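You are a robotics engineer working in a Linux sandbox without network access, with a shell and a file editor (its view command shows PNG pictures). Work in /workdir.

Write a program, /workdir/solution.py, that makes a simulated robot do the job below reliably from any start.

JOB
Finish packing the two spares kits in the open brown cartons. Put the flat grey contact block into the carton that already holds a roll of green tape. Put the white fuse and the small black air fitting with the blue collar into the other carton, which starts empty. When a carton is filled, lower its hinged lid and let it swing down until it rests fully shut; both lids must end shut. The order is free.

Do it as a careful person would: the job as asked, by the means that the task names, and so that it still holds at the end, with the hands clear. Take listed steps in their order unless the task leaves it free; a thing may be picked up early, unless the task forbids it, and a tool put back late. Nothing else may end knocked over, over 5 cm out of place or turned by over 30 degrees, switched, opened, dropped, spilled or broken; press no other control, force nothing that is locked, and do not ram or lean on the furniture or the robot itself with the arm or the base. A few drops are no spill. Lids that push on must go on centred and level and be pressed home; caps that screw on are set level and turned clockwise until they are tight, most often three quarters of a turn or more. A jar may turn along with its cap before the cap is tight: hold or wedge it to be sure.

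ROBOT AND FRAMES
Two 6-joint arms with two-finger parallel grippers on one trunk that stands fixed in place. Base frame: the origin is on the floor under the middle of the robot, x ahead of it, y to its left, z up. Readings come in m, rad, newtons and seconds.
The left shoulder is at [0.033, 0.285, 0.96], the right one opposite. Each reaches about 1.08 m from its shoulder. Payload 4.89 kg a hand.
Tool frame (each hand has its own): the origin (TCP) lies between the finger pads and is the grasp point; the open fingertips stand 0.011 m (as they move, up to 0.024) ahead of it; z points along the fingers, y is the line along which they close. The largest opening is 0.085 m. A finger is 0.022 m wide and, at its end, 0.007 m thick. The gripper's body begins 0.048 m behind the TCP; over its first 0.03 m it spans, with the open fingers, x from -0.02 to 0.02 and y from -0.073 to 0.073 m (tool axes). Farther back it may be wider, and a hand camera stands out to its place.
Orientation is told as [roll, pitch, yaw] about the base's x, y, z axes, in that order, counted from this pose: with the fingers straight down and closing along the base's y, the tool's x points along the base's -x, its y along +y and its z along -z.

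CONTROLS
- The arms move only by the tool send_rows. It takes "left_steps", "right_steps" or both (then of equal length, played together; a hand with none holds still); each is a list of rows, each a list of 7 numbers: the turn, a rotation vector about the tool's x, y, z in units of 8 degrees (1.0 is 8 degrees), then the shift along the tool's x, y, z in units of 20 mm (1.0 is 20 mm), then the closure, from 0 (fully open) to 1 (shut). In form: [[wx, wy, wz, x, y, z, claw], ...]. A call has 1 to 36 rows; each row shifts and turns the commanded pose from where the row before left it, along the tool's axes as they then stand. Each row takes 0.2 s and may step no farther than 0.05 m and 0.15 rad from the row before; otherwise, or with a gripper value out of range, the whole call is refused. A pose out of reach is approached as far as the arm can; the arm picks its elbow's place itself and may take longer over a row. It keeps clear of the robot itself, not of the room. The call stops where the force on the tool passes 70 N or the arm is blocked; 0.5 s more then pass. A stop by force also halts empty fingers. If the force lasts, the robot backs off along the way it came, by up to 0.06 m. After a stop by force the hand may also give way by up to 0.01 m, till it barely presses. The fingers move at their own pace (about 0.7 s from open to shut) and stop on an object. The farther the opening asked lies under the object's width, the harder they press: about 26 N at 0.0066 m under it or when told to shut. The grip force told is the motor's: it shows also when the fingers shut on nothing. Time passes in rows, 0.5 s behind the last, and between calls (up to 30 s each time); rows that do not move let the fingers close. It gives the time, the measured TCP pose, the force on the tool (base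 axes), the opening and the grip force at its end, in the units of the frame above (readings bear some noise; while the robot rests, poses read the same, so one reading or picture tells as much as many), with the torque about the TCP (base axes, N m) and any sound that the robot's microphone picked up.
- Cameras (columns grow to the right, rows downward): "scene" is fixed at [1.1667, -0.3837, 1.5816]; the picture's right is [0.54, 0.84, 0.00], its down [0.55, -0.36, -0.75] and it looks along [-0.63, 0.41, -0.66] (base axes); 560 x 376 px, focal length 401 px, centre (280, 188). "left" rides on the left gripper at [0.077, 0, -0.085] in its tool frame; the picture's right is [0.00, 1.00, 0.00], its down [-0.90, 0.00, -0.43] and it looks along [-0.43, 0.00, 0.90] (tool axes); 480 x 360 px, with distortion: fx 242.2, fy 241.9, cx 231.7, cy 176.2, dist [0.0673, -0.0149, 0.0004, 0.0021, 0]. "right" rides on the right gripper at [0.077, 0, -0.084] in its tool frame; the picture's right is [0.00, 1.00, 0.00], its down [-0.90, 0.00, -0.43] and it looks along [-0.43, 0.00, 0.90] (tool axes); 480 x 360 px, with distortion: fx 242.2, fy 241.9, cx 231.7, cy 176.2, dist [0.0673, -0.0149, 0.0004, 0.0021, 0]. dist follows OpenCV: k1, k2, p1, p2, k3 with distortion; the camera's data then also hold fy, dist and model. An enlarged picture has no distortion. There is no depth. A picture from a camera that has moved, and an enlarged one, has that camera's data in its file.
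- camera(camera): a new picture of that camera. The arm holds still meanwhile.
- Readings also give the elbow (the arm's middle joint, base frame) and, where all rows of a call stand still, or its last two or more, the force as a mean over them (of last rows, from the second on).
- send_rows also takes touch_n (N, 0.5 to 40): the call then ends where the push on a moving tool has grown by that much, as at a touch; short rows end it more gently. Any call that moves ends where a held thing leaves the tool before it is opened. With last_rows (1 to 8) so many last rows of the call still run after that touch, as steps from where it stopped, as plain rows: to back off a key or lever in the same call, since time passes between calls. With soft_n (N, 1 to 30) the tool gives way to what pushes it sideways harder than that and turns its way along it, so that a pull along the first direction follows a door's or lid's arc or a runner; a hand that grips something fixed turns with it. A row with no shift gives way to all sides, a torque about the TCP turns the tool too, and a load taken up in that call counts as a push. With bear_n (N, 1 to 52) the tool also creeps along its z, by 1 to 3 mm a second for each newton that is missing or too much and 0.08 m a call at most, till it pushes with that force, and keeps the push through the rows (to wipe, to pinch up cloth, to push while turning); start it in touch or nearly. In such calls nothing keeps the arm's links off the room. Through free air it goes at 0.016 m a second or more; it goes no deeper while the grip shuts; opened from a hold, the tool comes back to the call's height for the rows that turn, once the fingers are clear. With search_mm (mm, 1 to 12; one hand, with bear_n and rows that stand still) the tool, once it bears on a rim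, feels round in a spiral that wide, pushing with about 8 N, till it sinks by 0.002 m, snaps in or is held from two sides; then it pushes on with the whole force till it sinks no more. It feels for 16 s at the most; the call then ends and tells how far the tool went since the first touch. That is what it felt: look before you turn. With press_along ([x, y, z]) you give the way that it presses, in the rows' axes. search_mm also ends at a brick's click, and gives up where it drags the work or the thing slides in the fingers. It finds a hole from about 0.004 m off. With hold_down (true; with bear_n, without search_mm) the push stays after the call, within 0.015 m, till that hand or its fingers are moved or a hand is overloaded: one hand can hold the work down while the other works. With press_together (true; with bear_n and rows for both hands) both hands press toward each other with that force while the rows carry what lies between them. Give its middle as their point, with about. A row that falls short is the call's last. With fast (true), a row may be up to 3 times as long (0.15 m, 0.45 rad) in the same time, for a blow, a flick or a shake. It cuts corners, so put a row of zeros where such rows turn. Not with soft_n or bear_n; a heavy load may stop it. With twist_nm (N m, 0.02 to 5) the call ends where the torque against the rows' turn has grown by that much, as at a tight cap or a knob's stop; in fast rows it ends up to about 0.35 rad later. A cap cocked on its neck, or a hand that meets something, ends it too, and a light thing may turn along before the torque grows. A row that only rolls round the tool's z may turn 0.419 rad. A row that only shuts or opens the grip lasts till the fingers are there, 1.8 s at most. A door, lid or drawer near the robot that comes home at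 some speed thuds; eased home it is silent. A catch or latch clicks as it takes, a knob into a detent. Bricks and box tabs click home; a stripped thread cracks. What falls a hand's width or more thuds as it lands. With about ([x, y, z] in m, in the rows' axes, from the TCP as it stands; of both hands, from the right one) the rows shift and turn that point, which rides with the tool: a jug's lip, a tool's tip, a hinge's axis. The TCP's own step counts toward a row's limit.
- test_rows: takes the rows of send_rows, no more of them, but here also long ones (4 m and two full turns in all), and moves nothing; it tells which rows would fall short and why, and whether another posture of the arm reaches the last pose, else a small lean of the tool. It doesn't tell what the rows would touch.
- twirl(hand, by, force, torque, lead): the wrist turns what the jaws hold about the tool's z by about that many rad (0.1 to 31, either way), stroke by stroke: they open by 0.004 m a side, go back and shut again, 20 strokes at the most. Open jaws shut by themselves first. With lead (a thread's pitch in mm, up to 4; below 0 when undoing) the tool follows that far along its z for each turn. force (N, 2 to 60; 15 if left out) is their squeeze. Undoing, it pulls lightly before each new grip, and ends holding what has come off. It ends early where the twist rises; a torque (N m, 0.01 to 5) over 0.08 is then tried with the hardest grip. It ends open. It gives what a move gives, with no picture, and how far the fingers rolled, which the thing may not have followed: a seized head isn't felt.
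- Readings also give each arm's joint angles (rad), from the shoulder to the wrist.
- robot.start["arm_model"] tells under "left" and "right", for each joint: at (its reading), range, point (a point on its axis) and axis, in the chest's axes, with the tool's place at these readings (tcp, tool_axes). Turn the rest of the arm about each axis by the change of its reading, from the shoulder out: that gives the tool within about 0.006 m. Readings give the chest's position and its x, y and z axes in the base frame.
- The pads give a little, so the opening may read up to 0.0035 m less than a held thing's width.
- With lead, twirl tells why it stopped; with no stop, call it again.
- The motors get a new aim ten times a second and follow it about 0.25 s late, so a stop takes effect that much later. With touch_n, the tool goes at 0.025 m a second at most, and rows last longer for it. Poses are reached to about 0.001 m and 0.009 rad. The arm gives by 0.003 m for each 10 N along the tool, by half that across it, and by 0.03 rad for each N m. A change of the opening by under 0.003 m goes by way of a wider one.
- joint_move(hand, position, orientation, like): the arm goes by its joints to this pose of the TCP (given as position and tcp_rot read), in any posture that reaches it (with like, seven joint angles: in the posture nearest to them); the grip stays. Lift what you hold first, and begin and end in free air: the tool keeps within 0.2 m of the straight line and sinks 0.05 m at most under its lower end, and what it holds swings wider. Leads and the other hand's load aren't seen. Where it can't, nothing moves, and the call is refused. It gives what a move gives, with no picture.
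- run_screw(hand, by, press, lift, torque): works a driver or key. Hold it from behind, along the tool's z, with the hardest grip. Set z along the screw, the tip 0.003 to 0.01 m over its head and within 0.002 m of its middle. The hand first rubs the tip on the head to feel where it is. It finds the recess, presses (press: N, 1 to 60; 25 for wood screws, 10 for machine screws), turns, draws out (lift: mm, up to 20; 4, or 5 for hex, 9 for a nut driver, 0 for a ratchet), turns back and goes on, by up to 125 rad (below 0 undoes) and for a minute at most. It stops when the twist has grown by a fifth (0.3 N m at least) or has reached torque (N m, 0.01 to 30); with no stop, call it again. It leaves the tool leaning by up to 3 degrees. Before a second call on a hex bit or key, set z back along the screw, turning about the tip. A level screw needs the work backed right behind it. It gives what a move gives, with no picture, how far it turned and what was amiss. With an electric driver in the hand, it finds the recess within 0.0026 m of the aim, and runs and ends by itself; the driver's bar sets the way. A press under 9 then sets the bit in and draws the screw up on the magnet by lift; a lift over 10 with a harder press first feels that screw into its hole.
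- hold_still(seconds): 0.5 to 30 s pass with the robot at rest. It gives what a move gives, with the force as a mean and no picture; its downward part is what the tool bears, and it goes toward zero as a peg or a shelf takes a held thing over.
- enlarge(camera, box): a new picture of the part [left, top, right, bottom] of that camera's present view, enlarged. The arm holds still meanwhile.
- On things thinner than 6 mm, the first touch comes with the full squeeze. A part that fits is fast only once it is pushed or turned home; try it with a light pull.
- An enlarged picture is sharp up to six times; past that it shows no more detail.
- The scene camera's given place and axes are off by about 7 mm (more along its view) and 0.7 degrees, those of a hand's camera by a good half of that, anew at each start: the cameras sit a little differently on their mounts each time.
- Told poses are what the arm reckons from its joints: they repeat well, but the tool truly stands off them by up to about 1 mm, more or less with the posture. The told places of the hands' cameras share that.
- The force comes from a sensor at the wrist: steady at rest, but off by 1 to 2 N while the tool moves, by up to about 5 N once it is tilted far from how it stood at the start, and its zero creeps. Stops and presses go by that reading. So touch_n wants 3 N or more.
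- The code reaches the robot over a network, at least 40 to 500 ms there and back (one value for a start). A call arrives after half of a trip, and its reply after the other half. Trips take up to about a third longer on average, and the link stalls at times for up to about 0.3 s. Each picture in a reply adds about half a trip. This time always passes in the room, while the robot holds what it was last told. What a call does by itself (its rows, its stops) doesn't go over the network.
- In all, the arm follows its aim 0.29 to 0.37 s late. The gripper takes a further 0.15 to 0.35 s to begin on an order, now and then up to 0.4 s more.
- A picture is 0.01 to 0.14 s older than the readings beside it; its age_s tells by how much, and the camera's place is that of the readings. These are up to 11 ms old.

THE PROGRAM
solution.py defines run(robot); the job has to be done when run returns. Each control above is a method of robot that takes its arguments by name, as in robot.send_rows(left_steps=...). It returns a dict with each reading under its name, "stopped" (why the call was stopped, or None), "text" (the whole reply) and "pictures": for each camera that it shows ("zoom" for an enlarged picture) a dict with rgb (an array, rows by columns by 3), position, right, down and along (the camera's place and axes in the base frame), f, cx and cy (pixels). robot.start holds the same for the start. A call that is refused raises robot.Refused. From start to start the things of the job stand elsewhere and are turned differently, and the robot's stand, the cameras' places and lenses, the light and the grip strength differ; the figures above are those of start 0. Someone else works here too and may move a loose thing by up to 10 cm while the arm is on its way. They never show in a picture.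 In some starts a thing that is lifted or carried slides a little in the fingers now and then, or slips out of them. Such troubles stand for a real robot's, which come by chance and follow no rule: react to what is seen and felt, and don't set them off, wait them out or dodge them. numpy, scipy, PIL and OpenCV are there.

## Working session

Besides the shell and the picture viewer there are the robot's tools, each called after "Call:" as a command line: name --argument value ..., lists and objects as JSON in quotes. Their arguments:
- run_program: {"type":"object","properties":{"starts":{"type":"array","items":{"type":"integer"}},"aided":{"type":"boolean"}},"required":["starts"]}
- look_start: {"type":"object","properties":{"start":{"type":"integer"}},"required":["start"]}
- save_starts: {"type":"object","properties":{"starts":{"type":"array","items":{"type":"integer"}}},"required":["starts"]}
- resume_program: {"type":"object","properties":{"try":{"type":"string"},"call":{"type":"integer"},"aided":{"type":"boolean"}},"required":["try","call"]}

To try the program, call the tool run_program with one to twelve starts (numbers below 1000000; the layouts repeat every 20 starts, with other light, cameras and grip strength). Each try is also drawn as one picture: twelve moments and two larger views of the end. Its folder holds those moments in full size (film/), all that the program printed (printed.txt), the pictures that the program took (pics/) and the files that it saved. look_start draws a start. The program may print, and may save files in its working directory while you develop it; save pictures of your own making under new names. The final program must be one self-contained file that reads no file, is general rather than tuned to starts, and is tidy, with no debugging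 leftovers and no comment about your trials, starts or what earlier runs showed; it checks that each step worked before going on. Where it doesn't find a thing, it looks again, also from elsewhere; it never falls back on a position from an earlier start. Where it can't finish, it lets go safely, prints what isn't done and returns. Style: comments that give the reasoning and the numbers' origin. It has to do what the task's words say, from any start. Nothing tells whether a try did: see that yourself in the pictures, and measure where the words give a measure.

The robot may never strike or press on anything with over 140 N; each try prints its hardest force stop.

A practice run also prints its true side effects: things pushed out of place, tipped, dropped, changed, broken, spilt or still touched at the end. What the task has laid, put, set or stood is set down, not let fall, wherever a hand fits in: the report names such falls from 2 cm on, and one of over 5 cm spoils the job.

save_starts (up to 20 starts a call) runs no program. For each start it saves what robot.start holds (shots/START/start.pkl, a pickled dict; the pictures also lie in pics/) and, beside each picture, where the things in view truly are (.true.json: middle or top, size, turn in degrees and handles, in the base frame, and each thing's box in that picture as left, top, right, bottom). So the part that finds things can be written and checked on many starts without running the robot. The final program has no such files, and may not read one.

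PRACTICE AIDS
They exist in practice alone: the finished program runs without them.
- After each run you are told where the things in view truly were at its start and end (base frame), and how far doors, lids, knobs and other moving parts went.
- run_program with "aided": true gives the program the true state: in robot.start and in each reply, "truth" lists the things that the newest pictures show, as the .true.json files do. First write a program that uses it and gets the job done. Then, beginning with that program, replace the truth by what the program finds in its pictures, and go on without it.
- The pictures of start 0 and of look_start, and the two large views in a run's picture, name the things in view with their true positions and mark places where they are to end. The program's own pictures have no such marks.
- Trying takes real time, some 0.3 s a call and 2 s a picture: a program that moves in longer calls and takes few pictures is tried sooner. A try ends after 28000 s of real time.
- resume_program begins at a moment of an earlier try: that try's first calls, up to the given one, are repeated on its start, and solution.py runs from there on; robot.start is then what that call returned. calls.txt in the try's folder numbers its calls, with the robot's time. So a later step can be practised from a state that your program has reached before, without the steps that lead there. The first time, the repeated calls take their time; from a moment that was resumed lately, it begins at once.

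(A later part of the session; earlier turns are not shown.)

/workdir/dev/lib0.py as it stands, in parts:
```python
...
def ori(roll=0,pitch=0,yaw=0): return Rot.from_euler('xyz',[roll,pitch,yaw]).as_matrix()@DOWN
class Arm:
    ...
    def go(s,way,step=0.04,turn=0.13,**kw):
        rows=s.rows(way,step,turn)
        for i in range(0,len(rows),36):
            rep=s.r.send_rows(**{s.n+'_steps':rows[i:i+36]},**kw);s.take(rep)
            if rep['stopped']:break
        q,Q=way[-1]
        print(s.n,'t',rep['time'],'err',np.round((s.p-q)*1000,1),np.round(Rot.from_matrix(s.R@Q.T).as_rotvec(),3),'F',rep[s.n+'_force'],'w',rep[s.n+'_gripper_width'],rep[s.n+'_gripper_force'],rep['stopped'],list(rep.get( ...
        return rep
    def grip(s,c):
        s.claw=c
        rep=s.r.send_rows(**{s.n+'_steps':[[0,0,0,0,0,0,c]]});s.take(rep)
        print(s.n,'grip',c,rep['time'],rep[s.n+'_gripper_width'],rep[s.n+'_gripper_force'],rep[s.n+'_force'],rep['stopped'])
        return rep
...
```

```bash
cd /workdir; cut -c1-420 runs/003_start0/printed.txt | head -24
```

```text
{'stopped': None, 'text': 'left hand would fall short: row 3, 4 (row 3: joint 3 at its end (1 is at the shoulder); short by 0.064 m and 0.0 rad; no clear posture reaches the last pose from here)', 'left hand would fall short': 'row 3, 4 (row 3: joint 3 at its end (1 is at the shoulder); short by 0.064 m and 0.0 rad; no clear posture reaches the last pose from here)', 'pictures': {}}
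{'stopped': None, 'text': 'every row is in reach', 'every row is in reach': '', 'pictures': {}}
left t 2.1 err [0.2 0.2 0.1] [ 0.002  0.002 -0.   ] F [-0.5, 1.3, 0.1] w 0.0851 0.0 None [] None
right t 4.6 err [-0.2 -0.2 -0.2] [ 0.005 -0.    -0.002] F [-0.1, 0.1, 0.6] w 0.0851 0.1 None [] None
left t 7.7 err [0.4 0.4 0.7] [ 0.    -0.002  0.002] F [-0.1, 0.8, 0.1] w 0.0805 0.0 None [] None
left t 9.5 err [-0.2 -0.6  0.3] [ 0.    -0.002  0.   ] F [0.1, 0.4, -0.4] w 0.0805 0.1 None [] None
left t 12.4 err [ 0.7  0.6 -0.6] [ 0.    -0.003  0.002] F [0.0, 0.8, 0.1] w 0.0805 0.1 None [] None
left grip 1.0 14.3 0.0 19.5 [0.6, -1.3, 4.0] None
left t 16.4 err [-0.1  0.9 -2.6] [ 0.002  0.003 -0.   ] F [-0.4, 1.0, -0.8] w 0.0 18.9 None [] None
left t 18.7 err [ 0.7  0.2 -0.4] [-0.002 -0.003 -0.005] F [0.1, 0.6, -0.1] w 0.0 18.6 None [] None
{'name': 'contact block', 'centre': [0.692, 0.068, 0.808], 'size': [0.052, 0.076, 0.016], 'yaw': -94.0, 'tilt': 0, 'foot_top_z': [0.8, 0.816]}
left t 20.8 err [0.4 0.5 0.9] [ 0.    -0.002  0.004] F [-0.2, 0.4, 0.0] w 0.0 18.6 None [] None
left t 24.0 err [4.3 0.8 7.6] [-0.007 -0.017 -0.002] F [0.1, 0.5, 2.0] w 0.0 19.0 stopped in row 9 (left hand): the force on the tool passed its limit at 70 N (the readings are from after the stop); the commanded pose is now the measured one [] None
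['time: 24.0', "left joints allow a turn about the tool's z of: [3.142, -2.793]", 'the left forearm leant on something, up to 68 N', 'hardest press of base, trunk or arm so far: 68 N', 'stops so far: 1, the hardest at 70 N', 'stopped in row 9 (left hand): the force on the tool passed its limit at 70 N (the readings are from after the stop); the commanded pose is now the measured one']
left grip 0.24705882352941178 25.9 0.0644 0.1 [0.9, 0.5, 0.0] None
left t 28.1 err [0.9 0.3 0.3] [-0.004 -0.001 -0.   ] F [0.1, 0.5, -0.5] w 0.0644 0.0 None [] None
{'name': 'contact block', 'centre': [0.692, 0.068, 0.808], 'size': [0.052, 0.076, 0.016], 'yaw': -94.0, 'tilt': 0, 'foot_top_z': [0.8, 0.816]} {'name': 'carton', 'centre': [0.671, 0.188, 0.838], 'size': [0.124, 0.16, 0.076], 'yaw': 1.0, 'tilt': 0, 'foot_top_z': [0.8, 0.876]} {'name': 'insulating tape', 'centre': [0.67, 0.208, 0.812], 'size': [0.062, 0.062, 0.019], 'yaw': -91.0, 'tilt': 0, 'foot_top_z': [0.803, 0.822]
left t 31.1 err [0.  0.4 0.2] [0. 0. 0.] F [0.0, 1.4, -0.1] w 0.0504 0.1 None [] None
left t 33.8 err [ 0.5 -0.5  0.1] [0.002 0.    0.   ] F [-0.2, 1.1, 1.7] w 0.0508 0.6 None [] None
left grip 0.7647058823529411 35.5 0.0199 0.5 [-0.6, 2.3, 1.2] None
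left t 38.0 err [0.1 0.5 0.4] [-0.    -0.     0.002] F [0.0, 1.9, 1.0] w 0.0199 0.4 None [] None
70 123.5 [0.67, 0.07, 0.838]
left t 40.1 err [ 0.2 -0.2  0.2] [ 0.001 -0.    -0.002] F [0.3, 2.0, -0.6] w 0.0199 0.5 None [] None
50 135.4 [0.669, -0.002, 0.838]
```

View /workdir/runs/003_start0/film.png

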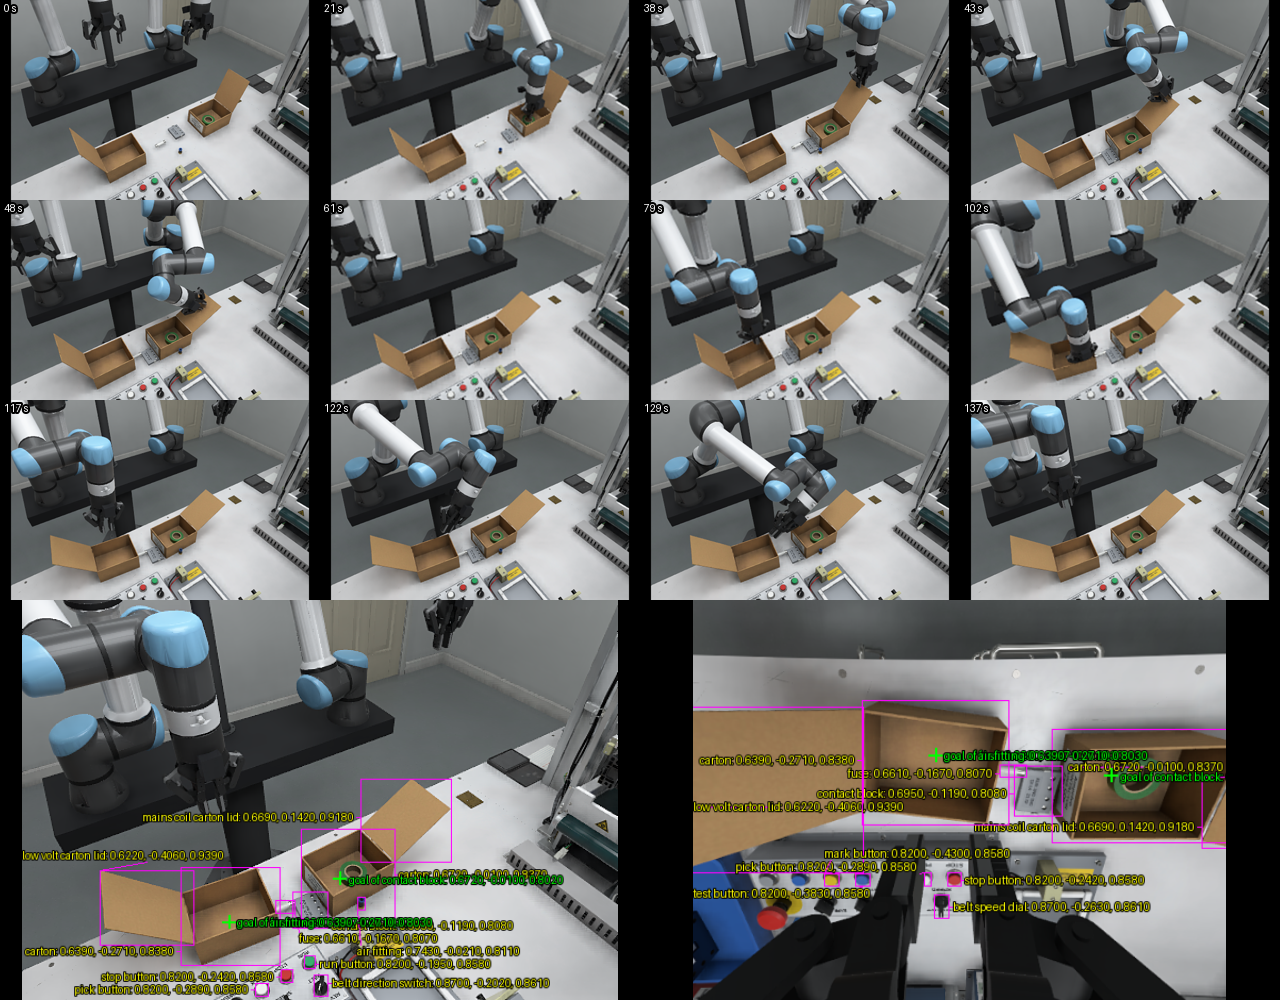

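```bash
cd /workdir; ls runs/003_start0/film; python3 -c "
from PIL import Image
import glob
f=sorted(glob.glob('runs/003_start0/film/*'))
a=[Image.open(f[i]) for i in (1,7,9)];print(a[0].size)
W=Image.new('RGB',(1500,620))
W.paste(a[0].crop((290,0,470,280)).resize((400,620),Image.LANCZOS),(0,0))
W.paste(a[1].crop((40,80,300,360)).resize((576,620),Image.LANCZOS),(400,0))
W.paste(a[2].crop((100,40,340,320)).resize((531,620),Image.LANCZOS),(976,0))
W.save('dev/v.png')"; grep -n "leant\|stopped in" runs/003_start0/printed.txt | cut -c1-260
```

```text
00_0s.png
01_21s.png
02_38s.png
03_43s.png
04_48s.png
05_61s.png
06_79s.png
07_102s.png
08_117s.png
09_122s.png
10_129s.png
11_137s.png
(640, 400)
13:left t 24.0 err [4.3 0.8 7.6] [-0.007 -0.017 -0.002] F [0.1, 0.5, 2.0] w 0.0 19.0 stopped in row 9 (left hand): the force on the tool passed its limit at 70 N (the readings are from after the stop); the commanded pose is now the measured one [] None
14:['time: 24.0', "left joints allow a turn about the tool's z of: [3.142, -2.793]", 'the left forearm leant on something, up to 68 N', 'hardest press of base, trunk or arm so far: 68 N', 'stops so far: 1, the hardest at 70 N', 'stopped in row 9 (left hand): t
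48:right t 71.5 err [ 0.1 -0.1 25.2] [0. 0. 0.] F [0.6, -0.1, 0.6] w 0.0451 0.0 stopped in row 4 (right hand): the force on the tool changed by as much as was asked; the commanded pose now lies on the row's line, as far along as the tool got [] None
54:right t 82.2 err [ 0.1  0.3 15.3] [ 0.002  0.002 -0.   ] F [0.2, -0.1, 0.2] w 0.0 19.3 stopped in row 3 (right hand): the force on the tool changed by as much as was asked; the commanded pose now lies on the row's line, as far along as the tool got [] None
55:['time: 82.2', "right joints allow a turn about the tool's z of: [2.967, -2.967]", 'hardest press of base, trunk or arm so far: 68 N', 'stops so far: 1, the hardest at 70 N', "stopped in row 3 (right hand): the force on the tool changed by as much as was as
61:right t 93.3 err [ 3.   0.4 66.4] [ 0.002 -0.002  0.   ] F [-0.5, 0.1, 8.5] w 0.0465 1.0 stopped in row 3 (right hand): the force on the tool changed by as much as was asked; the commanded pose now lies on the row's line, as far along as the tool got [] Non
63:right t 96.7 err [ -0.8   0.8 -17.2] [0.002 0.003 0.002] F [0.3, 0.2, 0.5] w 0.0 18.9 stopped in row 2 (right hand): the held thing left the tool; the commanded pose is now the measured one [] None
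67:right t 103.3 err [ 0.1 -0.5 15.5] [ 0.002 -0.004  0.002] F [0.0, -0.3, 0.6] w 0.0 18.9 stopped in row 3 (right hand): the force on the tool changed by as much as was asked; the commanded pose now lies on the row's line, as far along as the tool got [] None
68:['time: 103.3', "right joints allow a turn about the tool's z of: [2.967, -2.967]", 'hardest press of base, trunk or arm so far: 68 N', 'stops so far: 1, the hardest at 70 N', "stopped in row 3 (right hand): the force on the tool changed by as much as was a
```

View /workdir/dev/v.png

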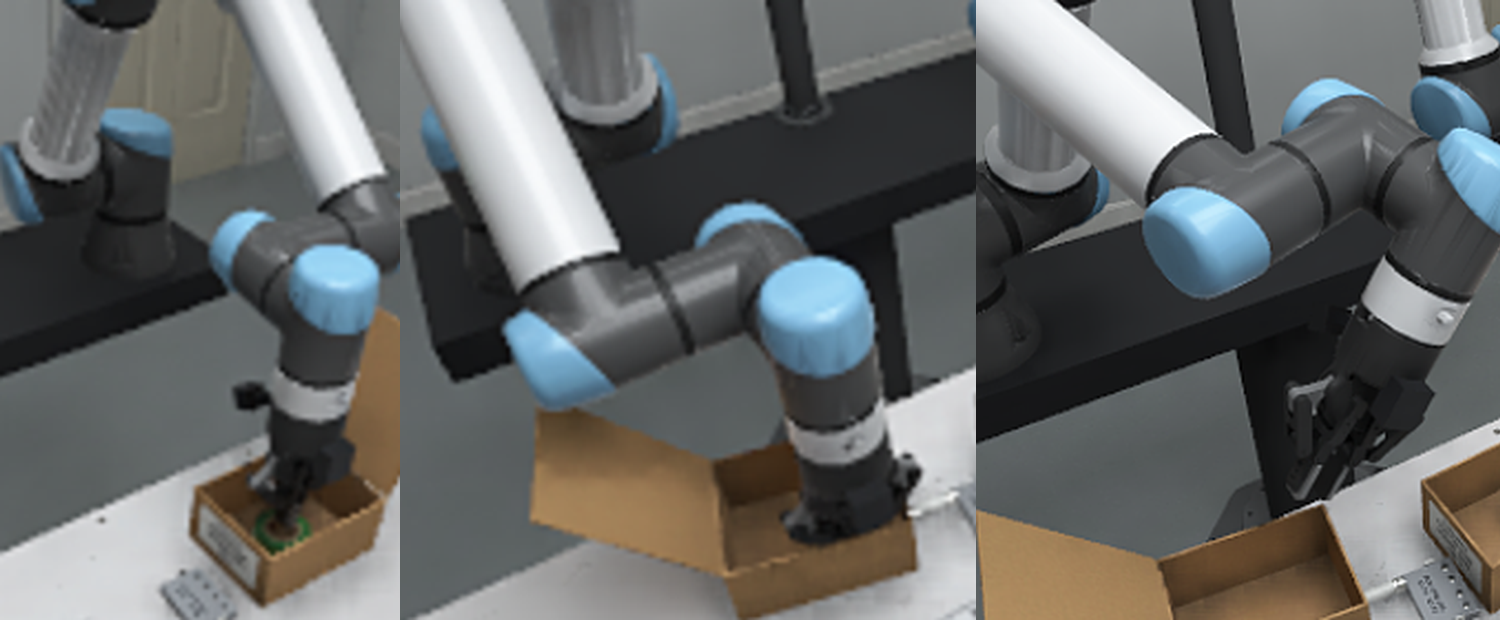

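```bash
cd /workdir; cat dev/lib0.py > solution.py; cat >> solution.py <<'EOF'
def run(robot):
    L=Arm(robot,'left');R=Arm(robot,'right')
    c=robot.start['pictures']['scene']
    L.go([([0.45,0.4,1.2],ori())])
    z=c['down']/np.linalg.norm(c['down']);y=c['right']/np.linalg.norm(c['right']);x=np.cross(y,z)
    Q=np.column_stack([x,y,z]);Q=Rot.from_matrix(Q).as_matrix()
    p=c['position']+0.6*c['along']+0.1*c['down']
    out=[]
    for k,(a,cl) in enumerate([(0,0),(0,0.35),(0,0.8),(np.pi/2,0.8),(np.pi/2,0)]):
        R.claw=cl
        R.go([(p,Q@Rot.from_rotvec([0,0,a]).as_matrix())]);R.grip(cl)
        r=robot.enlarge(camera='scene',box=[280-140,85,280+140,273+10])
        out.append((r['pictures']['zoom'],R.p,R.R,R.last['right_gripper_width']))
    pickle.dump(out,open('grip.pkl','wb'))
EOF
```

```text
(no output)
```

Call:
run_program --starts '[0]'

```text
start 0: the program ran to its end; ended at 22 s after 16 calls; force stops 0; side effects: none; picture: runs/004_start0/film.png
truly, at the start (base frame, m): contact block middle [0.64, 0.03, 0.808], turned -90.0 degrees; mains coil carton top [0.67, 0.2, 0.803], turned 0.0 degrees; mains coil carton lid middle [0.67, 0.309, 0.955], turned to 110.1 degrees (shut 0.0, open 150.0); fuse middle [0.66, -0.07, 0.807], turned -90.0 degrees; low volt carton top [0.65, -0.25, 0.803], turned -180.0 degrees; air fitting middle [0.74, -0.02, 0.811], turned -90.0 degrees; low volt carton lid middle [0.65, -0.359, 0.955], turned to 110.1 degrees (shut 0.0, open 150.0); carton middle [0.67, 0.2, 0.838], turned 0.0 degrees; insulating tape middle [0.67, 0.2, 0.812], turned -90.0 degrees
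truly, at the end (base frame, m): contact block middle [0.64, 0.03, 0.808], turned -90.0 degrees; mains coil carton top [0.67, 0.2, 0.803], turned 0.0 degrees; mains coil carton lid middle [0.67, 0.309, 0.955], turned to 110.1 degrees (shut 0.0, open 150.0); fuse middle [0.66, -0.07, 0.807], turned -90.0 degrees; low volt carton top [0.65, -0.25, 0.803], turned -180.0 degrees; air fitting middle [0.74, -0.02, 0.811], turned -90.0 degrees; low volt carton lid middle [0.65, -0.359, 0.955], turned to 110.1 degrees (shut 0.0, open 150.0); belt direction switch middle [0.87, -0.202, 0.861], turned to 45.0 degrees (shut -45.0, open 45.0); run button middle [0.82, -0.195, 0.858], slid to -0.0 (shut 0.0, open 0.004); stop button middle [0.82, -0.242, 0.858], slid to -0.0 (shut 0.0, open 0.004); belt speed dial middle [0.87, -0.263, 0.861], turned to 0.0 degrees (shut -60.0, open 60.0); upper coil probe middle [0.854, -0.09, 0.852], slid to -0.0 (shut 0.0, open 0.022); hold-down arm middle [1.069, -0.069, 0.986], turned to 104.0 degrees (shut 0.0, open 104.0); pick button middle [0.82, -0.289, 0.858], slid to -0.0 (shut 0.0, open 0.004); jaw switch middle [0.87, -0.324, 0.861], turned to -45.0 degrees (shut -45.0, open 45.0); lower button middle [0.82, -0.336, 0.858], slid to -0.0 (shut 0.0, open 0.004)
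truly, parts that move: mains coil carton lid turns from 0 (shut) to 150 (open) degrees: 110.1 at the start, 110.1 to 110.1 on the way, 110.1 at the end; low volt carton lid turns from 0 (shut) to 150 (open) degrees: 110.1 at the start, 110.1 to 110.1 on the way, 110.1 at the end; belt direction switch turns from -45 (shut) to 45 (open) degrees: 45 at the start, 45 to 45 on the way, 45 at the end; run button slides from 0 (shut) to 4 (open) mm: -0 at the start, -0 to -0 on the way, -0 at the end; stop button slides from 0 (shut) to 4 (open) mm: -0 at the start, -0 to -0 on the way, -0 at the end; belt speed dial turns from -60 (shut) to 60 (open) degrees: 0 at the start, 0 to 0 on the way, 0 at the end; hold-down arm turns from 0 (shut) to 104 (open) degrees: 104 at the start, 104 to 104 on the way, 104 at the end; pick button slides from 0 (shut) to 4 (open) mm: -0 at the start, -0 to -0 on the way, -0 at the end
left t 2.0 err [-0.2  0.2  0.2] [-0.003 -0.003 -0.   ] F [0.1, 0.6, 0.0] w 0.0851 0.0 None [] None
right t 5.2 err [-0.   0.8  0.2] [ 0.002  0.001 -0.001] F [0.3, -0.6, 0.2] w 0.0851 0.1 None [] None
right grip 0 6.3 0.0851 0.1 [0.2, -0.7, 0.2] None
right t 8.4 err [ 0.5  0.1 -0.6] [ 0.002 -0.     0.001] F [0.0, -0.6, 0.0] w 0.0553 0.1 None [] None
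right grip 0.35 9.6 0.0553 0.0 [-0.3, -0.7, 0.2] None
right t 11.7 err [ 0.1 -1.   0.6] [ 0.002 -0.     0.001] F [0.0, -0.4, -0.3] w 0.0171 0.0 None [] None
right grip 0.8 12.8 0.0171 0.1 [0.3, -0.6, 0.0] None
right t 16.7 err [-0.1  0.4  0.3] [-0.005  0.002 -0.005] F [-0.6, -0.2, 0.2] w 0.0171 0.1 None [] None
right grip 0.8 17.9 0.0171 0.0 [-0.8, -0.2, 0.0] None
right t 20.0 err [-0.1  0.4 -0.3] [-0.001 -0.001 -0.004] F [-0.3, -0.3, 0.3] w 0.0847 0.1 None [] None
right grip 0 21.1 0.0847 0.1 [-0.1, -0.5, 0.0] None
```

```bash
cd /workdir; cat > dev/gv.py <<'EOF'
import pickle,numpy as np,cv2
o=pickle.load(open('runs/004_start0/grip.pkl','rb'))
ims=[]
for k,(pic,p,R,w) in enumerate(o):
    if k==4: continue
    ax=1 if k<3 else 0
    s=0.0005
    a=np.arange(-0.11,0.11,s) if k<3 else np.arange(-0.09,0.14,s);z=np.arange(-0.22,0.04,s)
    A,Z=np.meshgrid(a,z)
    P=p+A[...,None]*R[:,ax]+Z[...,None]*R[:,2]-pic['position']
    d=P@pic['along'];u=P@pic['right']/d*pic['f']+pic['cx']-.5;v=P@pic['down']/d*pic['f']+pic['cy']-.5
    im=cv2.remap(pic['rgb'],u.astype('f4'),v.astype('f4'),cv2.INTER_CUBIC)
    im=(255*(im/255.)**0.5).astype('u1')
    for t in np.arange(-0.2,0.15,0.02):
        i=int(round((t-a[0])/s));j=int(round((t-z[0])/s))
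        c=(255,0,0) if abs(t)<1e-6 else (255,255,0)
        if 0<=i<len(a): im[::4,i]=c
        if 0<=j<len(z): im[j,::4]=c
    ims.append(im)
cv2.imwrite('dev/v.png',np.hstack(ims)[...,::-1])
EOF
python3 dev/gv.py
```

```text
(no output)
```

View /workdir/dev/v.png

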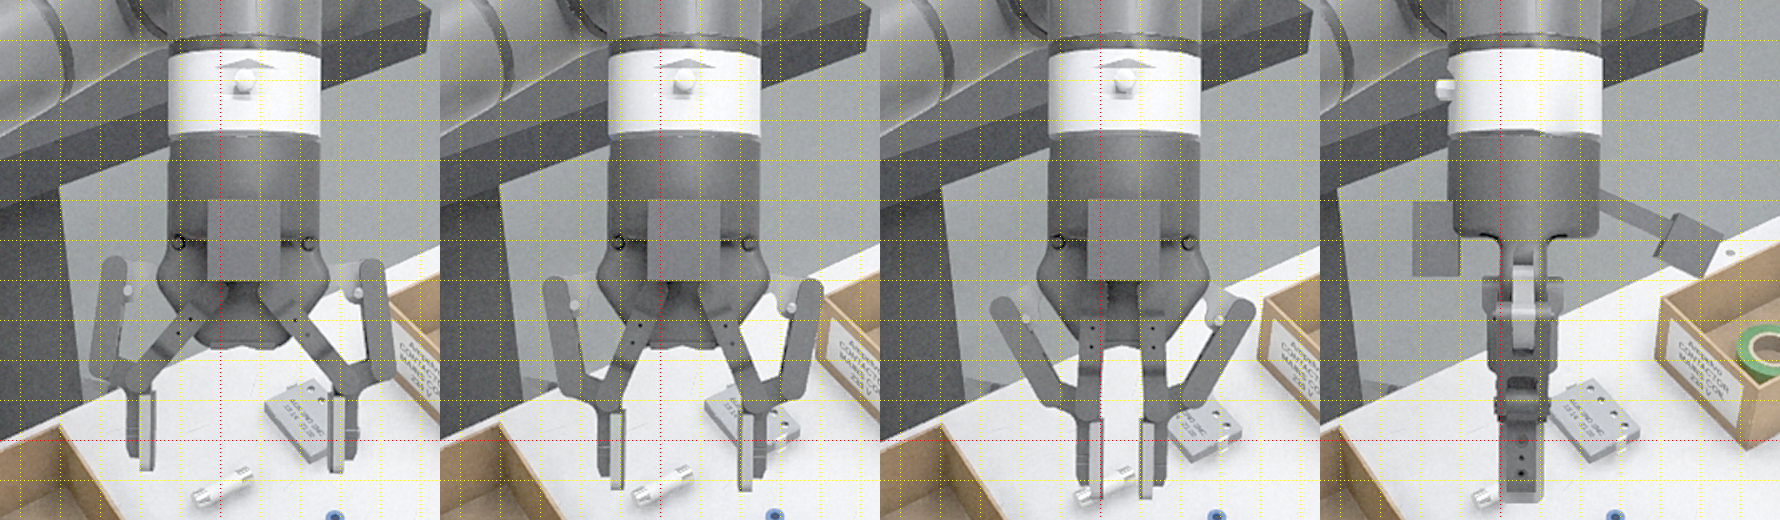

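```bash
cd /workdir; ls runs/003_start0/pics | grep png | tr '\n' ' '; python3 -c "
from PIL import Image
import glob
f=sorted(glob.glob('runs/003_start0/pics/*_left.png'))[1:4]
W=Image.new('RGB',(1440,360))
for i,n in enumerate(f): W.paste(Image.open(n),(480*i,0))
W.save('dev/v.png')"
cat > dev/plan0.py <<'EOF'
import numpy as np
from scipy.spatial.transform import Rotation as Rot
DOWN=np.diag([-1.,1.,-1.])
def att(yaw,lean,tilt=0): return Rot.from_euler('yxz',[-lean,tilt,yaw]).as_matrix()@DOWN
def ahead(w): return -0.033+np.sqrt(0.0575**2-(w/2-0.0055)**2)
def line(a,b,n): return np.linspace(a,b,n)
def hand(w):
    t=ahead(w);P=[]
    for sy in(-1,1):
        for sx in(-1,1):
            k=np.array([[.011,w/2,t],[.011,w/2+.007,t],[.011,w/2+.014,t-.01],[.015,w/2+.015,t-.04],[.012,w/2+.034,t-.048],[.02,.065+w*.09,t-.092],[.02,.06,t-.10],[.028,.028,-.105]])*[sx,sy,1]
            for a,b in zip(k,k[1:]): P.append(line(a,b,int(np.linalg.norm(b-a)/.006)+2)[:-1])
        P.append(line([-.056,sy*.018,-.086],[-.056,sy*.018,-.124],4))
        P.append(np.array([[.04,sy*.005,-.115],[.055,sy*.005,-.11],[.07,sy*.014,-.097],[.08,sy*.014,-.09],[.09,sy*.014,-.083],[.102,sy*.014,-.107]]))
    return np.vstack(P)
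def wrist(p,R,s):
    b=np.array([.06,s*.42,.96]);z=R[:,2];W=p-.242*z;d=W-b
    psi=np.arctan2(d[1],d[0])+s*np.arcsin(.134/np.hypot(*d[:2]))
    e=np.array([np.cos(psi),np.sin(psi),0]);n=np.array([-e[1],e[0],0])
    a=np.cross(z,n);a/=np.linalg.norm(a);W2=W-.1*a;W1=W2+s*.127*n
    D=np.hypot((W2-b)@e,(W2-b)[2])
    return W,W2,W1,D
def sd(P,c,R,h):
    q=np.abs((P-c)@R)-h
    return np.linalg.norm(np.maximum(q,0),axis=-1)+np.minimum(q.max(-1),0)
def boxes(c,s):
    I=np.eye(3);c=np.array([*c,.838]);B=[]
    for k in(-1,1):
        B+=[(c+[k*.06,0,0],I,np.array([.002,.08,.038])),(c+[0,k*.078,0],I,np.array([.062,.002,.038]))]
    th=np.radians(110);u=np.array([0,-s*np.cos(th),np.sin(th)])
    B.append((c+[0,s*.08,.039]+u*.082,np.column_stack([[1,0,0],u,np.cross([1,0,0],u)]),np.array([.062,.082,.002])))
    return B
if __name__=='__main__':
  for c in [(0.57,0.15),(0.77,0.1),(0.62,0.3),(0.55,0.2),(0.75,.35)]:
    B=boxes(c,1)
    for name,w,zs,spots in [('block',.062,.822,[(0,0)]),('small',.026,.803,[(-.015,-.0),(-.005,-.01),(.02,0),(.03,-.0),(.03,-.01)])]:
        H=hand(w)
        for sp in spots:
            res=[]
            for lean in range(0,36,5):
                best=(-1,)
                for yaw in range(-40,41,10):
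                    l=np.radians(lean);R=att(np.radians(yaw),l)
                    tip=np.array([c[0]+sp[0],c[1]+sp[1],zs+.002+.011*np.sin(l)]);p=tip-R[:,2]*ahead(w)
                    P=p+H@R.T;ch=min(sd(P,*b).min() for b in B)
                    W,W2,W1,D=wrist(p,R,1)
                    ca=min(sd(W1,*B[4])-.065,sd(line(W2,W1,5),*B[4]).min()-.05)
                    best=max(best,(min(ch,ca),ch,ca,yaw))
                res.append('%d:%d/%d@%d'%(lean,best[1]*1e3,best[2]*1e3,best[3]))
            print(c,name,sp,' '.join(res))
EOF
python3 dev/plan0.py
```

```text
000_left.png 000_right.png 000_scene.png 004_left.png 008_left.png 010_left.png 016_left.png 023_left.png 026_left.png 031_scene.png 033_scene.png 035_scene.png 037_scene.png 039_scene.png 041_scene.png 043_scene.png 045_scene.png 047_scene.png 049_scene.png 051_left.png 055_right.png 058_right.png 060_right.png 067_right.png 073_right.png 076_right.png 078_right.png 084_right.png 090_right.png 093_right.png 098_scene.png 100_scene.png 102_scene.png 104_scene.png 106_scene.png 108_scene.png 110_scene.png 112_scene.png 114_scene.png 116_scene.png 118_right.png (0.57, 0.15) block (0, 0) 0:12/-10@30 5:2/-8@-40 10:0/1@-40 15:6/6@-10 20:9/16@0 25:9/31@0 30:9/47@0 35:5/60@0
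(0.57, 0.15) small (-0.015, -0.0) 0:16/-19@0 5:-1/-9@-40 10:4/1@-10 15:6/13@0 20:0/31@0 25:-1/48@0 30:-1/63@0 35:-1/77@0
(0.57, 0.15) small (-0.005, -0.01) 0:7/-25@0 5:0/-21@-40 10:0/-7@-40 15:6/4@-10 20:4/18@0 25:1/35@0 30:0/30@40 35:0/74@-10
(0.57, 0.15) small (0.02, 0) 0:16/-23@0 5:-1/-24@-40 10:0/-15@-40 15:-1/1@-40 20:6/5@-10 25:11/16@0 30:9/32@0 35:7/47@0
(0.57, 0.15) small (0.03, -0.0) 0:11/-23@0 5:-1/-25@-40 10:-1/-19@-40 15:-1/-5@-40 20:1/4@-20 25:11/7@0 30:9/23@0 35:8/38@0
(0.57, 0.15) small (0.03, -0.01) 0:7/-25@0 5:-1/-29@-40 10:-1/-27@-40 15:-1/-13@-40 20:6/2@-30 25:12/10@-10 30:9/28@-10 35:7/44@-10
(0.77, 0.1) block (0, 0) 0:12/-10@30 5:2/-8@-40 10:0/1@-40 15:6/7@-10 20:9/18@0 25:9/34@0 30:9/50@0 35:5/64@0
(0.77, 0.1) small (-0.015, -0.0) 0:16/-19@0 5:-1/-9@-40 10:4/1@-10 15:6/16@0 20:0/33@0 25:-1/51@0 30:-1/67@0 35:-1/82@0
(0.77, 0.1) small (-0.005, -0.01) 0:7/-25@0 5:0/-20@-40 10:0/-7@-40 15:6/6@-10 20:4/21@0 25:1/39@0 30:0/39@40 35:0/77@-10
(0.77, 0.1) small (0.02, 0) 0:16/-23@0 5:-1/-24@-40 10:0/-15@-40 15:-1/0@-40 20:6/6@-10 25:11/18@0 30:9/35@0 35:7/50@0
(0.77, 0.1) small (0.03, -0.0) 0:11/-23@0 5:-1/-24@-40 10:-1/-19@-40 15:-1/-6@-40 20:1/3@-20 25:11/9@0 30:9/26@0 35:8/41@0
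(0.77, 0.1) small (0.03, -0.01) 0:7/-25@0 5:-1/-29@40 10:-1/-27@-40 15:-1/-13@-40 20:6/1@-30 25:12/11@-10 30:9/29@-10 35:7/46@-10
(0.62, 0.3) block (0, 0) 0:12/2@30 5:10/12@0 10:10/26@0 15:10/43@0 20:9/60@0 25:9/77@0 30:9/93@0 35:5/108@0
(0.62, 0.3) small (-0.015, -0.0) 0:16/4@0 5:16/20@0 10:13/38@0 15:6/57@0 20:0/77@0 25:-1/95@0 30:-1/111@0 35:-1/127@0
(0.62, 0.3) small (-0.005, -0.01) 0:7/-3@0 5:8/9@-20 10:9/27@-10 15:6/47@-10 20:4/64@0 25:1/82@0 30:0/72@40 35:0/121@-10
(0.62, 0.3) small (0.02, 0) 0:16/-19@0 5:12/-10@-10 10:8/5@-20 15:14/22@0 20:13/41@0 25:11/59@0 30:9/76@0 35:7/91@0
(0.62, 0.3) small (0.03, -0.0) 0:11/-23@0 5:-1/-18@40 10:5/-4@-20 15:14/12@0 20:13/31@0 25:11/49@0 30:9/66@0 35:8/81@0
(0.62, 0.3) small (0.03, -0.01) 0:7/-20@0 5:-1/-14@40 10:-1/-3@40 15:11/11@-20 20:12/31@-10 25:12/50@-10 30:9/68@-10 35:7/85@-10
(0.55, 0.2) block (0, 0) 0:12/-9@30 5:2/-4@-40 10:6/7@-30 15:10/14@0 20:9/29@0 25:9/45@0 30:9/60@0 35:5/74@0
(0.55, 0.2) small (-0.015, -0.0) 0:16/-15@0 5:-1/-2@-40 10:13/9@0 15:6/26@0 20:0/44@0 25:-1/61@0 30:-1/77@0 35:-1/91@0
(0.55, 0.2) small (-0.005, -0.01) 0:7/-22@0 5:0/-14@-40 10:5/0@-20 15:6/17@-10 20:4/31@0 25:1/48@0 30:0/39@40 35:0/88@-10
(0.55, 0.2) small (0.02, 0) 0:16/-25@0 5:-1/-24@-40 10:0/-12@-40 15:3/4@-30 20:13/11@0 25:11/29@0 30:9/45@0 35:7/59@0
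(0.55, 0.2) small (0.03, -0.0) 0:11/-25@0 5:-1/-27@-40 10:-1/-18@-40 15:-1/-1@-40 20:6/7@-10 25:11/19@0 30:9/36@0 35:8/50@0
(0.55, 0.2) small (0.03, -0.01) 0:7/-25@0 5:-1/-28@40 10:-1/-25@-40 15:-1/-8@-40 20:10/7@-20 25:12/22@-10 30:9/40@-10 35:7/56@-10
(0.75, 0.35) block (0, 0) 0:12/9@30 5:10/21@0 10:10/36@0 15:10/52@0 20:9/70@0 25:9/88@0 30:9/104@0 35:5/119@0
(0.75, 0.35) small (-0.015, -0.0) 0:16/12@0 5:16/29@0 10:13/48@0 15:6/67@0 20:0/87@0 25:-1/105@0 30:-1/122@0 35:-1/137@0
(0.75, 0.35) small (-0.005, -0.01) 0:7/5@0 5:8/19@-20 10:9/37@-10 15:6/57@-10 20:4/75@0 25:1/93@0 30:0/88@40 35:0/130@-10
(0.75, 0.35) small (0.02, 0) 0:16/-13@0 5:13/-1@10 10:15/14@0 15:14/32@0 20:13/51@0 25:11/69@0 30:9/86@0 35:7/101@0
(0.75, 0.35) small (0.03, -0.0) 0:11/-18@0 5:-1/-9@40 10:11/4@10 15:14/22@0 20:13/41@0 25:11/59@0 30:9/76@0 35:8/91@0
(0.75, 0.35) small (0.03, -0.01) 0:7/-15@0 5:-1/-5@40 10:6/5@0 15:11/20@-20 20:12/41@-10 25:12/59@-10 30:9/77@-10 35:7/94@-10
```

View /workdir/dev/v.png

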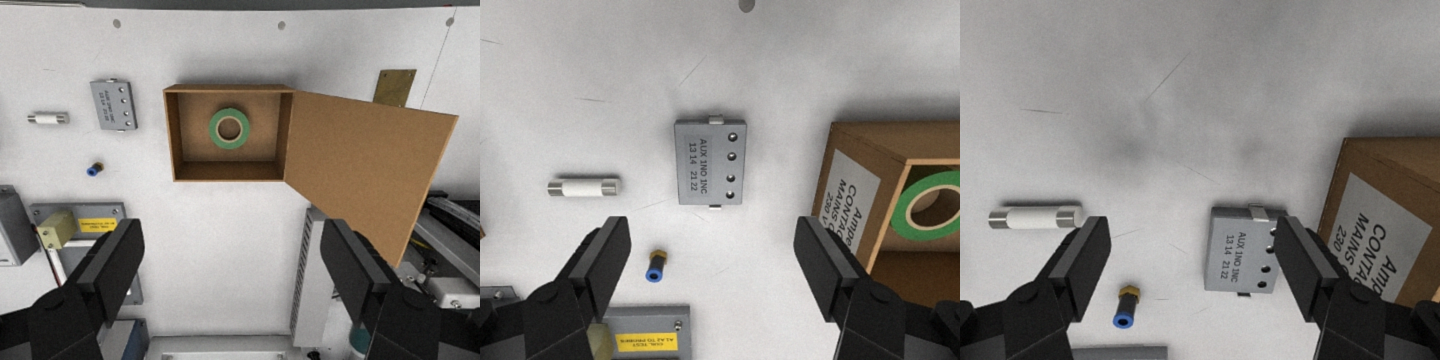

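```bash
cd /workdir; cat > dev/lib1.py <<'EOF'
def att(yaw,lean,tilt=0): return Rot.from_euler('yxz',[-lean,tilt,yaw]).as_matrix()@DOWN
def ahead(w): return -0.033+np.sqrt(0.0575**2-(w/2-0.0055)**2)
def claw(w): return float(np.clip(1-w/0.085,0,1))
LOG=[]
TR={}
def snap(robot,A,tag,box=None):
    r=robot.enlarge(camera=A.n,box=box) if box else robot.camera(camera=A.n)
    pic=r['pictures']['zoom' if box else A.n]
    for t in r['truth']: TR[t['name']]=t
    LOG.append(dict(tag=tag,pic=pic,truth=dict(TR),p=A.p,R=A.R,arm=A.n,w=A.last[A.n+'_gripper_width']))
    return r
def note(rep): print('   ',[l for l in rep['text'].split('\n') if not l.startswith(('left_','right_','chest','time','left joints','right joints','hardest','stops so'))])
def short(n):
    t=TR.get(n,{});return n,t.get('centre'),t.get('yaw'),t.get('tilt'),t.get('now')
def pp(robot,A,name,yaw,lean,wopen,wthing,dest,zdest):
    lean=np.radians(lean)
    for k in range(3):
        t=np.array(TR[name]['centre']);y=yaw+(np.radians(TR[name]['yaw']+90) if name!='air fitting' else 0)
        Q=att(y,lean)
        tip=np.array([t[0],t[1],0.8025+0.011*np.sin(lean)]);g=tip-Q[:,2]*ahead(wthing)
        A.claw=0
        A.go([([*A.p[:2],max(A.p[2],0.96)],A.R),([t[0],t[1],0.96],ori())]);snap(robot,A,'top '+name,[120,60,360,240]);snap(robot,A,'topfull '+name)
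        A.claw=claw(wopen)
        A.go([(g+[0,0,0.1],Q),(g+[0,0,0.03],Q)]);snap(robot,A,'pre '+name)
        if np.linalg.norm(np.array(TR[name]['centre'])-t)>0.003: print('MOVED',t,short(name));continue
        A.go([(g,Q)],step=0.004,touch_n=4);snap(robot,A,'at '+name)
        if np.linalg.norm(np.array(TR[name]['centre'])-t)>0.003: print('MOVED late',t,short(name));continue
        break
    A.grip(1.0)
    rep=A.go([(g+[0,0,0.095],Q)],step=0.02);note(rep)
    Q=att(0,lean);d=np.array([dest[0],dest[1],tip[2]+zdest-0.8])-Q[:,2]*ahead(wthing)
    rep=A.go([([d[0],d[1],A.p[2]],Q)],step=0.025);note(rep)
    snap(robot,A,'held '+name);print(short(name))
    note(A.go([(d+[0,0,0.008],Q)],step=0.015))
    note(A.go([(d-[0,0,0.006],Q)],step=0.002,touch_n=3))
    A.grip(claw(wthing+0.010))
    A.go([([d[0],d[1],0.93],Q)],step=0.02)
    A.claw=0
    A.go([([dest[0],dest[1],1.0],ori())])
    snap(robot,A,'in '+name);print(short(name),short('carton'),short('insulating tape'))
def lid(robot,A,name,s,lean=0):
    piv=np.array(TR[name]['pivot'])
    def pose(th,r,w):
        tilt=np.radians(np.interp(th,[15,90,110],[55,0,-20]));th=np.radians(th)
        R=att(0,np.radians(lean),s*tilt)
        ref=piv+r*np.array([0,-s*np.cos(th),np.sin(th)])
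        return ref-R[:,2]*(ahead(w)-0.009),R
    A.claw=claw(0.05)
    p,R=pose(110,0.155,0.05);p0,_=pose(110,0.21,0.05)
    A.go([([*A.p[:2],1.10],A.R),([p0[0],p0[1],1.10],R),(p0,R)])
    snap(robot,A,'lidpre '+name);print(short(name))
    A.go([(p,R)],step=0.01)
    A.grip(claw(0.022))
    cur=110
    for th in [90,60,50,45,40,35,30,25,15]:
        A.go([pose(a,0.155,0.022) for a in np.arange(cur-5,th-1,-5)]);cur=th
        snap(robot,A,'lid%d '%th+name);print(th,short(name),short('carton'))
    note(A.go([pose(15,0.195,0.022)],step=0.005))
    A.claw=0
    A.go([(A.p+[0,0,0.1],A.R),([piv[0]-0.02,piv[1]-s*0.08,1.08],ori())])
    snap(robot,A,'shut '+name);print(short(name),short('carton'))
def run(robot):
    for t in robot.start['truth']: TR[t['name']]=t
    L=Arm(robot,'left');R=Arm(robot,'right')
    c=np.array(TR['mains coil carton']['top']);e=np.array(TR['low volt carton']['top'])
    try:
        R.go([(e+[0,0,0.3],ori())]);snap(robot,R,'carton');snap(robot,R,'cartonzoom',[60,0,420,270])
        R.go([([0.4,-0.45,1.2],ori())])
        L.go([(c+[0,0,0.3],ori())]);snap(robot,L,'carton');snap(robot,L,'cartonzoom',[60,0,420,270])
        L.go([((c+e)/2+[0.02,0,0.28],ori())]);snap(robot,L,'over');snap(robot,L,'overzoom',[100,20,380,230]);snap(robot,L,'fingers',[90,180,380,330])
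        pp(robot,L,'contact block',0,25,0.075,0.052,c+[0.003,0,0],0.822)
        lid(robot,L,'mains coil carton lid',1)
        L.go([([0.4,0.45,1.2],ori())])
        R.go([((c+e)/2+[0.02,0,0.28],ori())]);snap(robot,R,'over');snap(robot,R,'overzoom',[100,20,380,230]);snap(robot,R,'fingers',[90,180,380,330])
        pp(robot,R,'air fitting',0,28,0.045,0.014,e+[0.033,0,0],0.803)
        pp(robot,R,'fuse',-np.pi/2,17,0.045,0.014,e+[-0.012,0,0],0.803)
        lid(robot,R,'low volt carton lid',-1,20)
    finally:
        pickle.dump(LOG,open('log.pkl','wb'))
EOF
cat dev/lib0.py dev/lib1.py > solution.py
```

```text
(no output)
```

Call:
run_program --starts '[2]' --aided true

```text
start 2: the program ran to its end; ended at 136 s after 127 calls; force stops 0; side effects: none; picture: runs/005_start2/film.png
truly, at the start (base frame, m): contact block middle [0.54, -0.02, 0.808], turned -90.0 degrees; mains coil carton top [0.57, 0.15, 0.803], turned 0.0 degrees; mains coil carton lid middle [0.57, 0.258, 0.955], turned to 110.1 degrees (shut 0.0, open 150.0); fuse middle [0.56, -0.12, 0.807], turned -90.0 degrees; low volt carton top [0.55, -0.3, 0.803], turned 180.0 degrees; air fitting middle [0.64, -0.07, 0.811], turned -90.0 degrees; low volt carton lid middle [0.55, -0.409, 0.955], turned to 110.1 degrees (shut 0.0, open 150.0); lower button middle [0.72, -0.386, 0.858], slid to -0.0 (shut 0.0, open 0.004); pick button middle [0.72, -0.339, 0.858], slid to -0.0 (shut 0.0, open 0.004); carton middle [0.55, -0.3, 0.838], turned 180.0 degrees; test button middle [0.72, -0.433, 0.858], slid to -0.0 (shut 0.0, open 0.004); stop button middle [0.72, -0.292, 0.858], slid to -0.0 (shut 0.0, open 0.004); carton middle [0.57, 0.15, 0.838], turned 0.0 degrees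; mark button middle [0.72, -0.48, 0.858], slid to -0.0 (shut 0.0, open 0.004); jaw switch middle [0.77, -0.374, 0.861], turned to -45.0 degrees (shut -45.0, open 45.0); run button middle [0.72, -0.245, 0.858], slid to -0.0 (shut 0.0, open 0.004)
truly, at the end (base frame, m): contact block middle [0.573, 0.151, 0.83], turned -90.0 degrees; mains coil carton top [0.57, 0.15, 0.803], turned 0.0 degrees; mains coil carton lid middle [0.57, 0.151, 0.902], turned to 17.1 degrees (shut 0.0, open 150.0); fuse middle [0.537, -0.296, 0.81], turned 0.0 degrees; air fitting middle [0.584, -0.301, 0.814], turned -92.0 degrees; low volt carton lid middle [0.55, -0.301, 0.901], turned to 16.7 degrees (shut 0.0, open 150.0); carton middle [0.55, -0.3, 0.838], turned 180.0 degrees; stop button middle [0.72, -0.292, 0.858], slid to -0.0 (shut 0.0, open 0.004); pick button middle [0.72, -0.339, 0.858], slid to -0.0 (shut 0.0, open 0.004); run button middle [0.72, -0.245, 0.858], slid to -0.0 (shut 0.0, open 0.004); lower button middle [0.72, -0.386, 0.858], slid to -0.0 (shut 0.0, open 0.004); test button middle [0.72, -0.433, 0.858], slid to -0.0 (shut 0.0, open 0.004); belt speed dial middle [0.77, -0.313, 0.861], turned to 0.0 degrees (shut -60.0, open 60.0); belt direction switch middle [0.77, -0.252, 0.861], turned to 45.0 degrees (shut -45.0, open 45.0); jaw switch middle [0.77, -0.374, 0.861], turned to -45.0 degrees (shut -45.0, open 45.0); mark button middle [0.72, -0.48, 0.858], slid to -0.0 (shut 0.0, open 0.004)
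truly, parts that move: mains coil carton lid turns from 0 (shut) to 150 (open) degrees: 110.1 at the start, 17.1 to 110.1 on the way, 17.1 at the end; low volt carton lid turns from 0 (shut) to 150 (open) degrees: 110.1 at the start, 16.7 to 110.1 on the way, 16.7 at the end; lower button slides from 0 (shut) to 4 (open) mm: -0 at the start, -0 to -0 on the way, -0 at the end; pick button slides from 0 (shut) to 4 (open) mm: -0 at the start, -0 to -0 on the way, -0 at the end; test button slides from 0 (shut) to 4 (open) mm: -0 at the start, -0 to -0 on the way, -0 at the end; stop button slides from 0 (shut) to 4 (open) mm: -0 at the start, -0 to -0 on the way, -0 at the end; mark button slides from 0 (shut) to 4 (open) mm: -0 at the start, -0 to -0 on the way, -0 at the end; jaw switch turns from -45 (shut) to 45 (open) degrees: -45 at the start, -45 to -45 on the way, -45 at the end
[0.55, -0.409, 0.955], None, None, 110.1)
right t 118.0 err [-0.4  0.4  0.1] [ 0.001  0.002 -0.002] F [-0.3, -0.1, 0.1] w 0.05 0.0 None [] None
right grip 0.7411764705882353 119.5 0.022 0.1 [-0.5, -0.4, 0.3] None
right t 121.1 err [0.1 0.  0.4] [-0.005  0.     0.001] F [-0.1, 0.3, 0.3] w 0.022 0.1 None [] None
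90 ('low volt carton lid', [0.55, -0.385, 0.96], None, None, 93.4) ('carton', [0.55, -0.3, 0.838], 180.0, 0, None)
right t 123.1 err [ 0.4  0.2 -0.4] [ 0.     0.005 -0.001] F [-0.1, -0.2, 0.1] w 0.022 0.1 None [] None
60 ('low volt carton lid', [0.55, -0.342, 0.951], None, None, 63.0) ('carton', [0.55, -0.3, 0.838], 180.0, 0, None)
right t 124.3 err [-0.1  0.2  0.1] [ 0.004 -0.004  0.   ] F [0.1, -0.1, -0.1] w 0.022 0.1 None [] None
50 ('low volt carton lid', [0.55, -0.33, 0.944], None, None, 52.9) ('carton', [0.55, -0.3, 0.838], 180.0, 0, None)
right t 125.4 err [-0.2  0.1 -0.1] [ 0.    -0.002  0.   ] F [-0.5, -1.2, 0.0] w 0.022 0.0 None [] None
45 ('low volt carton lid', [0.55, -0.324, 0.939], None, None, 47.7) ('carton', [0.55, -0.3, 0.838], 180.0, 0, None)
right t 126.4 err [-0.1 -0.1  0.2] [-0.     0.002 -0.   ] F [-0.2, -0.4, -0.4] w 0.022 0.0 None [] None
40 ('low volt carton lid', [0.55, -0.319, 0.934], None, None, 42.7) ('carton', [0.55, -0.3, 0.838], 180.0, 0, None)
right t 127.4 err [0.  0.1 0.1] [ 0.001 -0.005  0.001] F [0.1, -0.4, -0.1] w 0.022 0.0 None [] None
35 ('low volt carton lid', [0.55, -0.314, 0.928], None, None, 37.5) ('carton', [0.55, -0.3, 0.838], 180.0, 0, None)
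right t 128.4 err [-0.4 -0.2  0. ] [0.001 0.005 0.001] F [0.1, -0.3, -0.3] w 0.022 0.0 None [] None
30 ('low volt carton lid', [0.55, -0.31, 0.922], None, None, 32.5) ('carton', [0.55, -0.3, 0.838], 180.0, 0, None)
right t 129.5 err [ 0.2 -0.2 -0.1] [-0.003 -0.002 -0.001] F [-0.2, -0.5, -0.4] w 0.022 0.1 None [] None
25 ('low volt carton lid', [0.55, -0.306, 0.916], None, None, 27.3) ('carton', [0.55, -0.3, 0.838], 180.0, 0, None)
right t 130.8 err [-0.3 -0.1  0.2] [-0.001  0.005 -0.002] F [-0.4, -0.7, -1.4] w 0.022 0.0 None [] None
15 ('low volt carton lid', [0.55, -0.301, 0.902], None, None, 17.1) ('carton', [0.55, -0.3, 0.838], 180.0, 0, None)
right t 133.4 err [-0.5 -0.6 -0.1] [-0.003 -0.005  0.006] F [-0.6, -0.8, -1.0] w 0.022 0.0 None [] None
    []
right t 136.3 err [ 0.6  0.1 -0.2] [ 0.     0.004 -0.005] F [0.2, 0.5, 0.2] w 0.0851 0.2 None [] None
('low volt carton lid', [0.55, -0.301, 0.901], None, None, 16.7) ('carton', [0.55, -0.3, 0.838], 180.0, 0, None)
```

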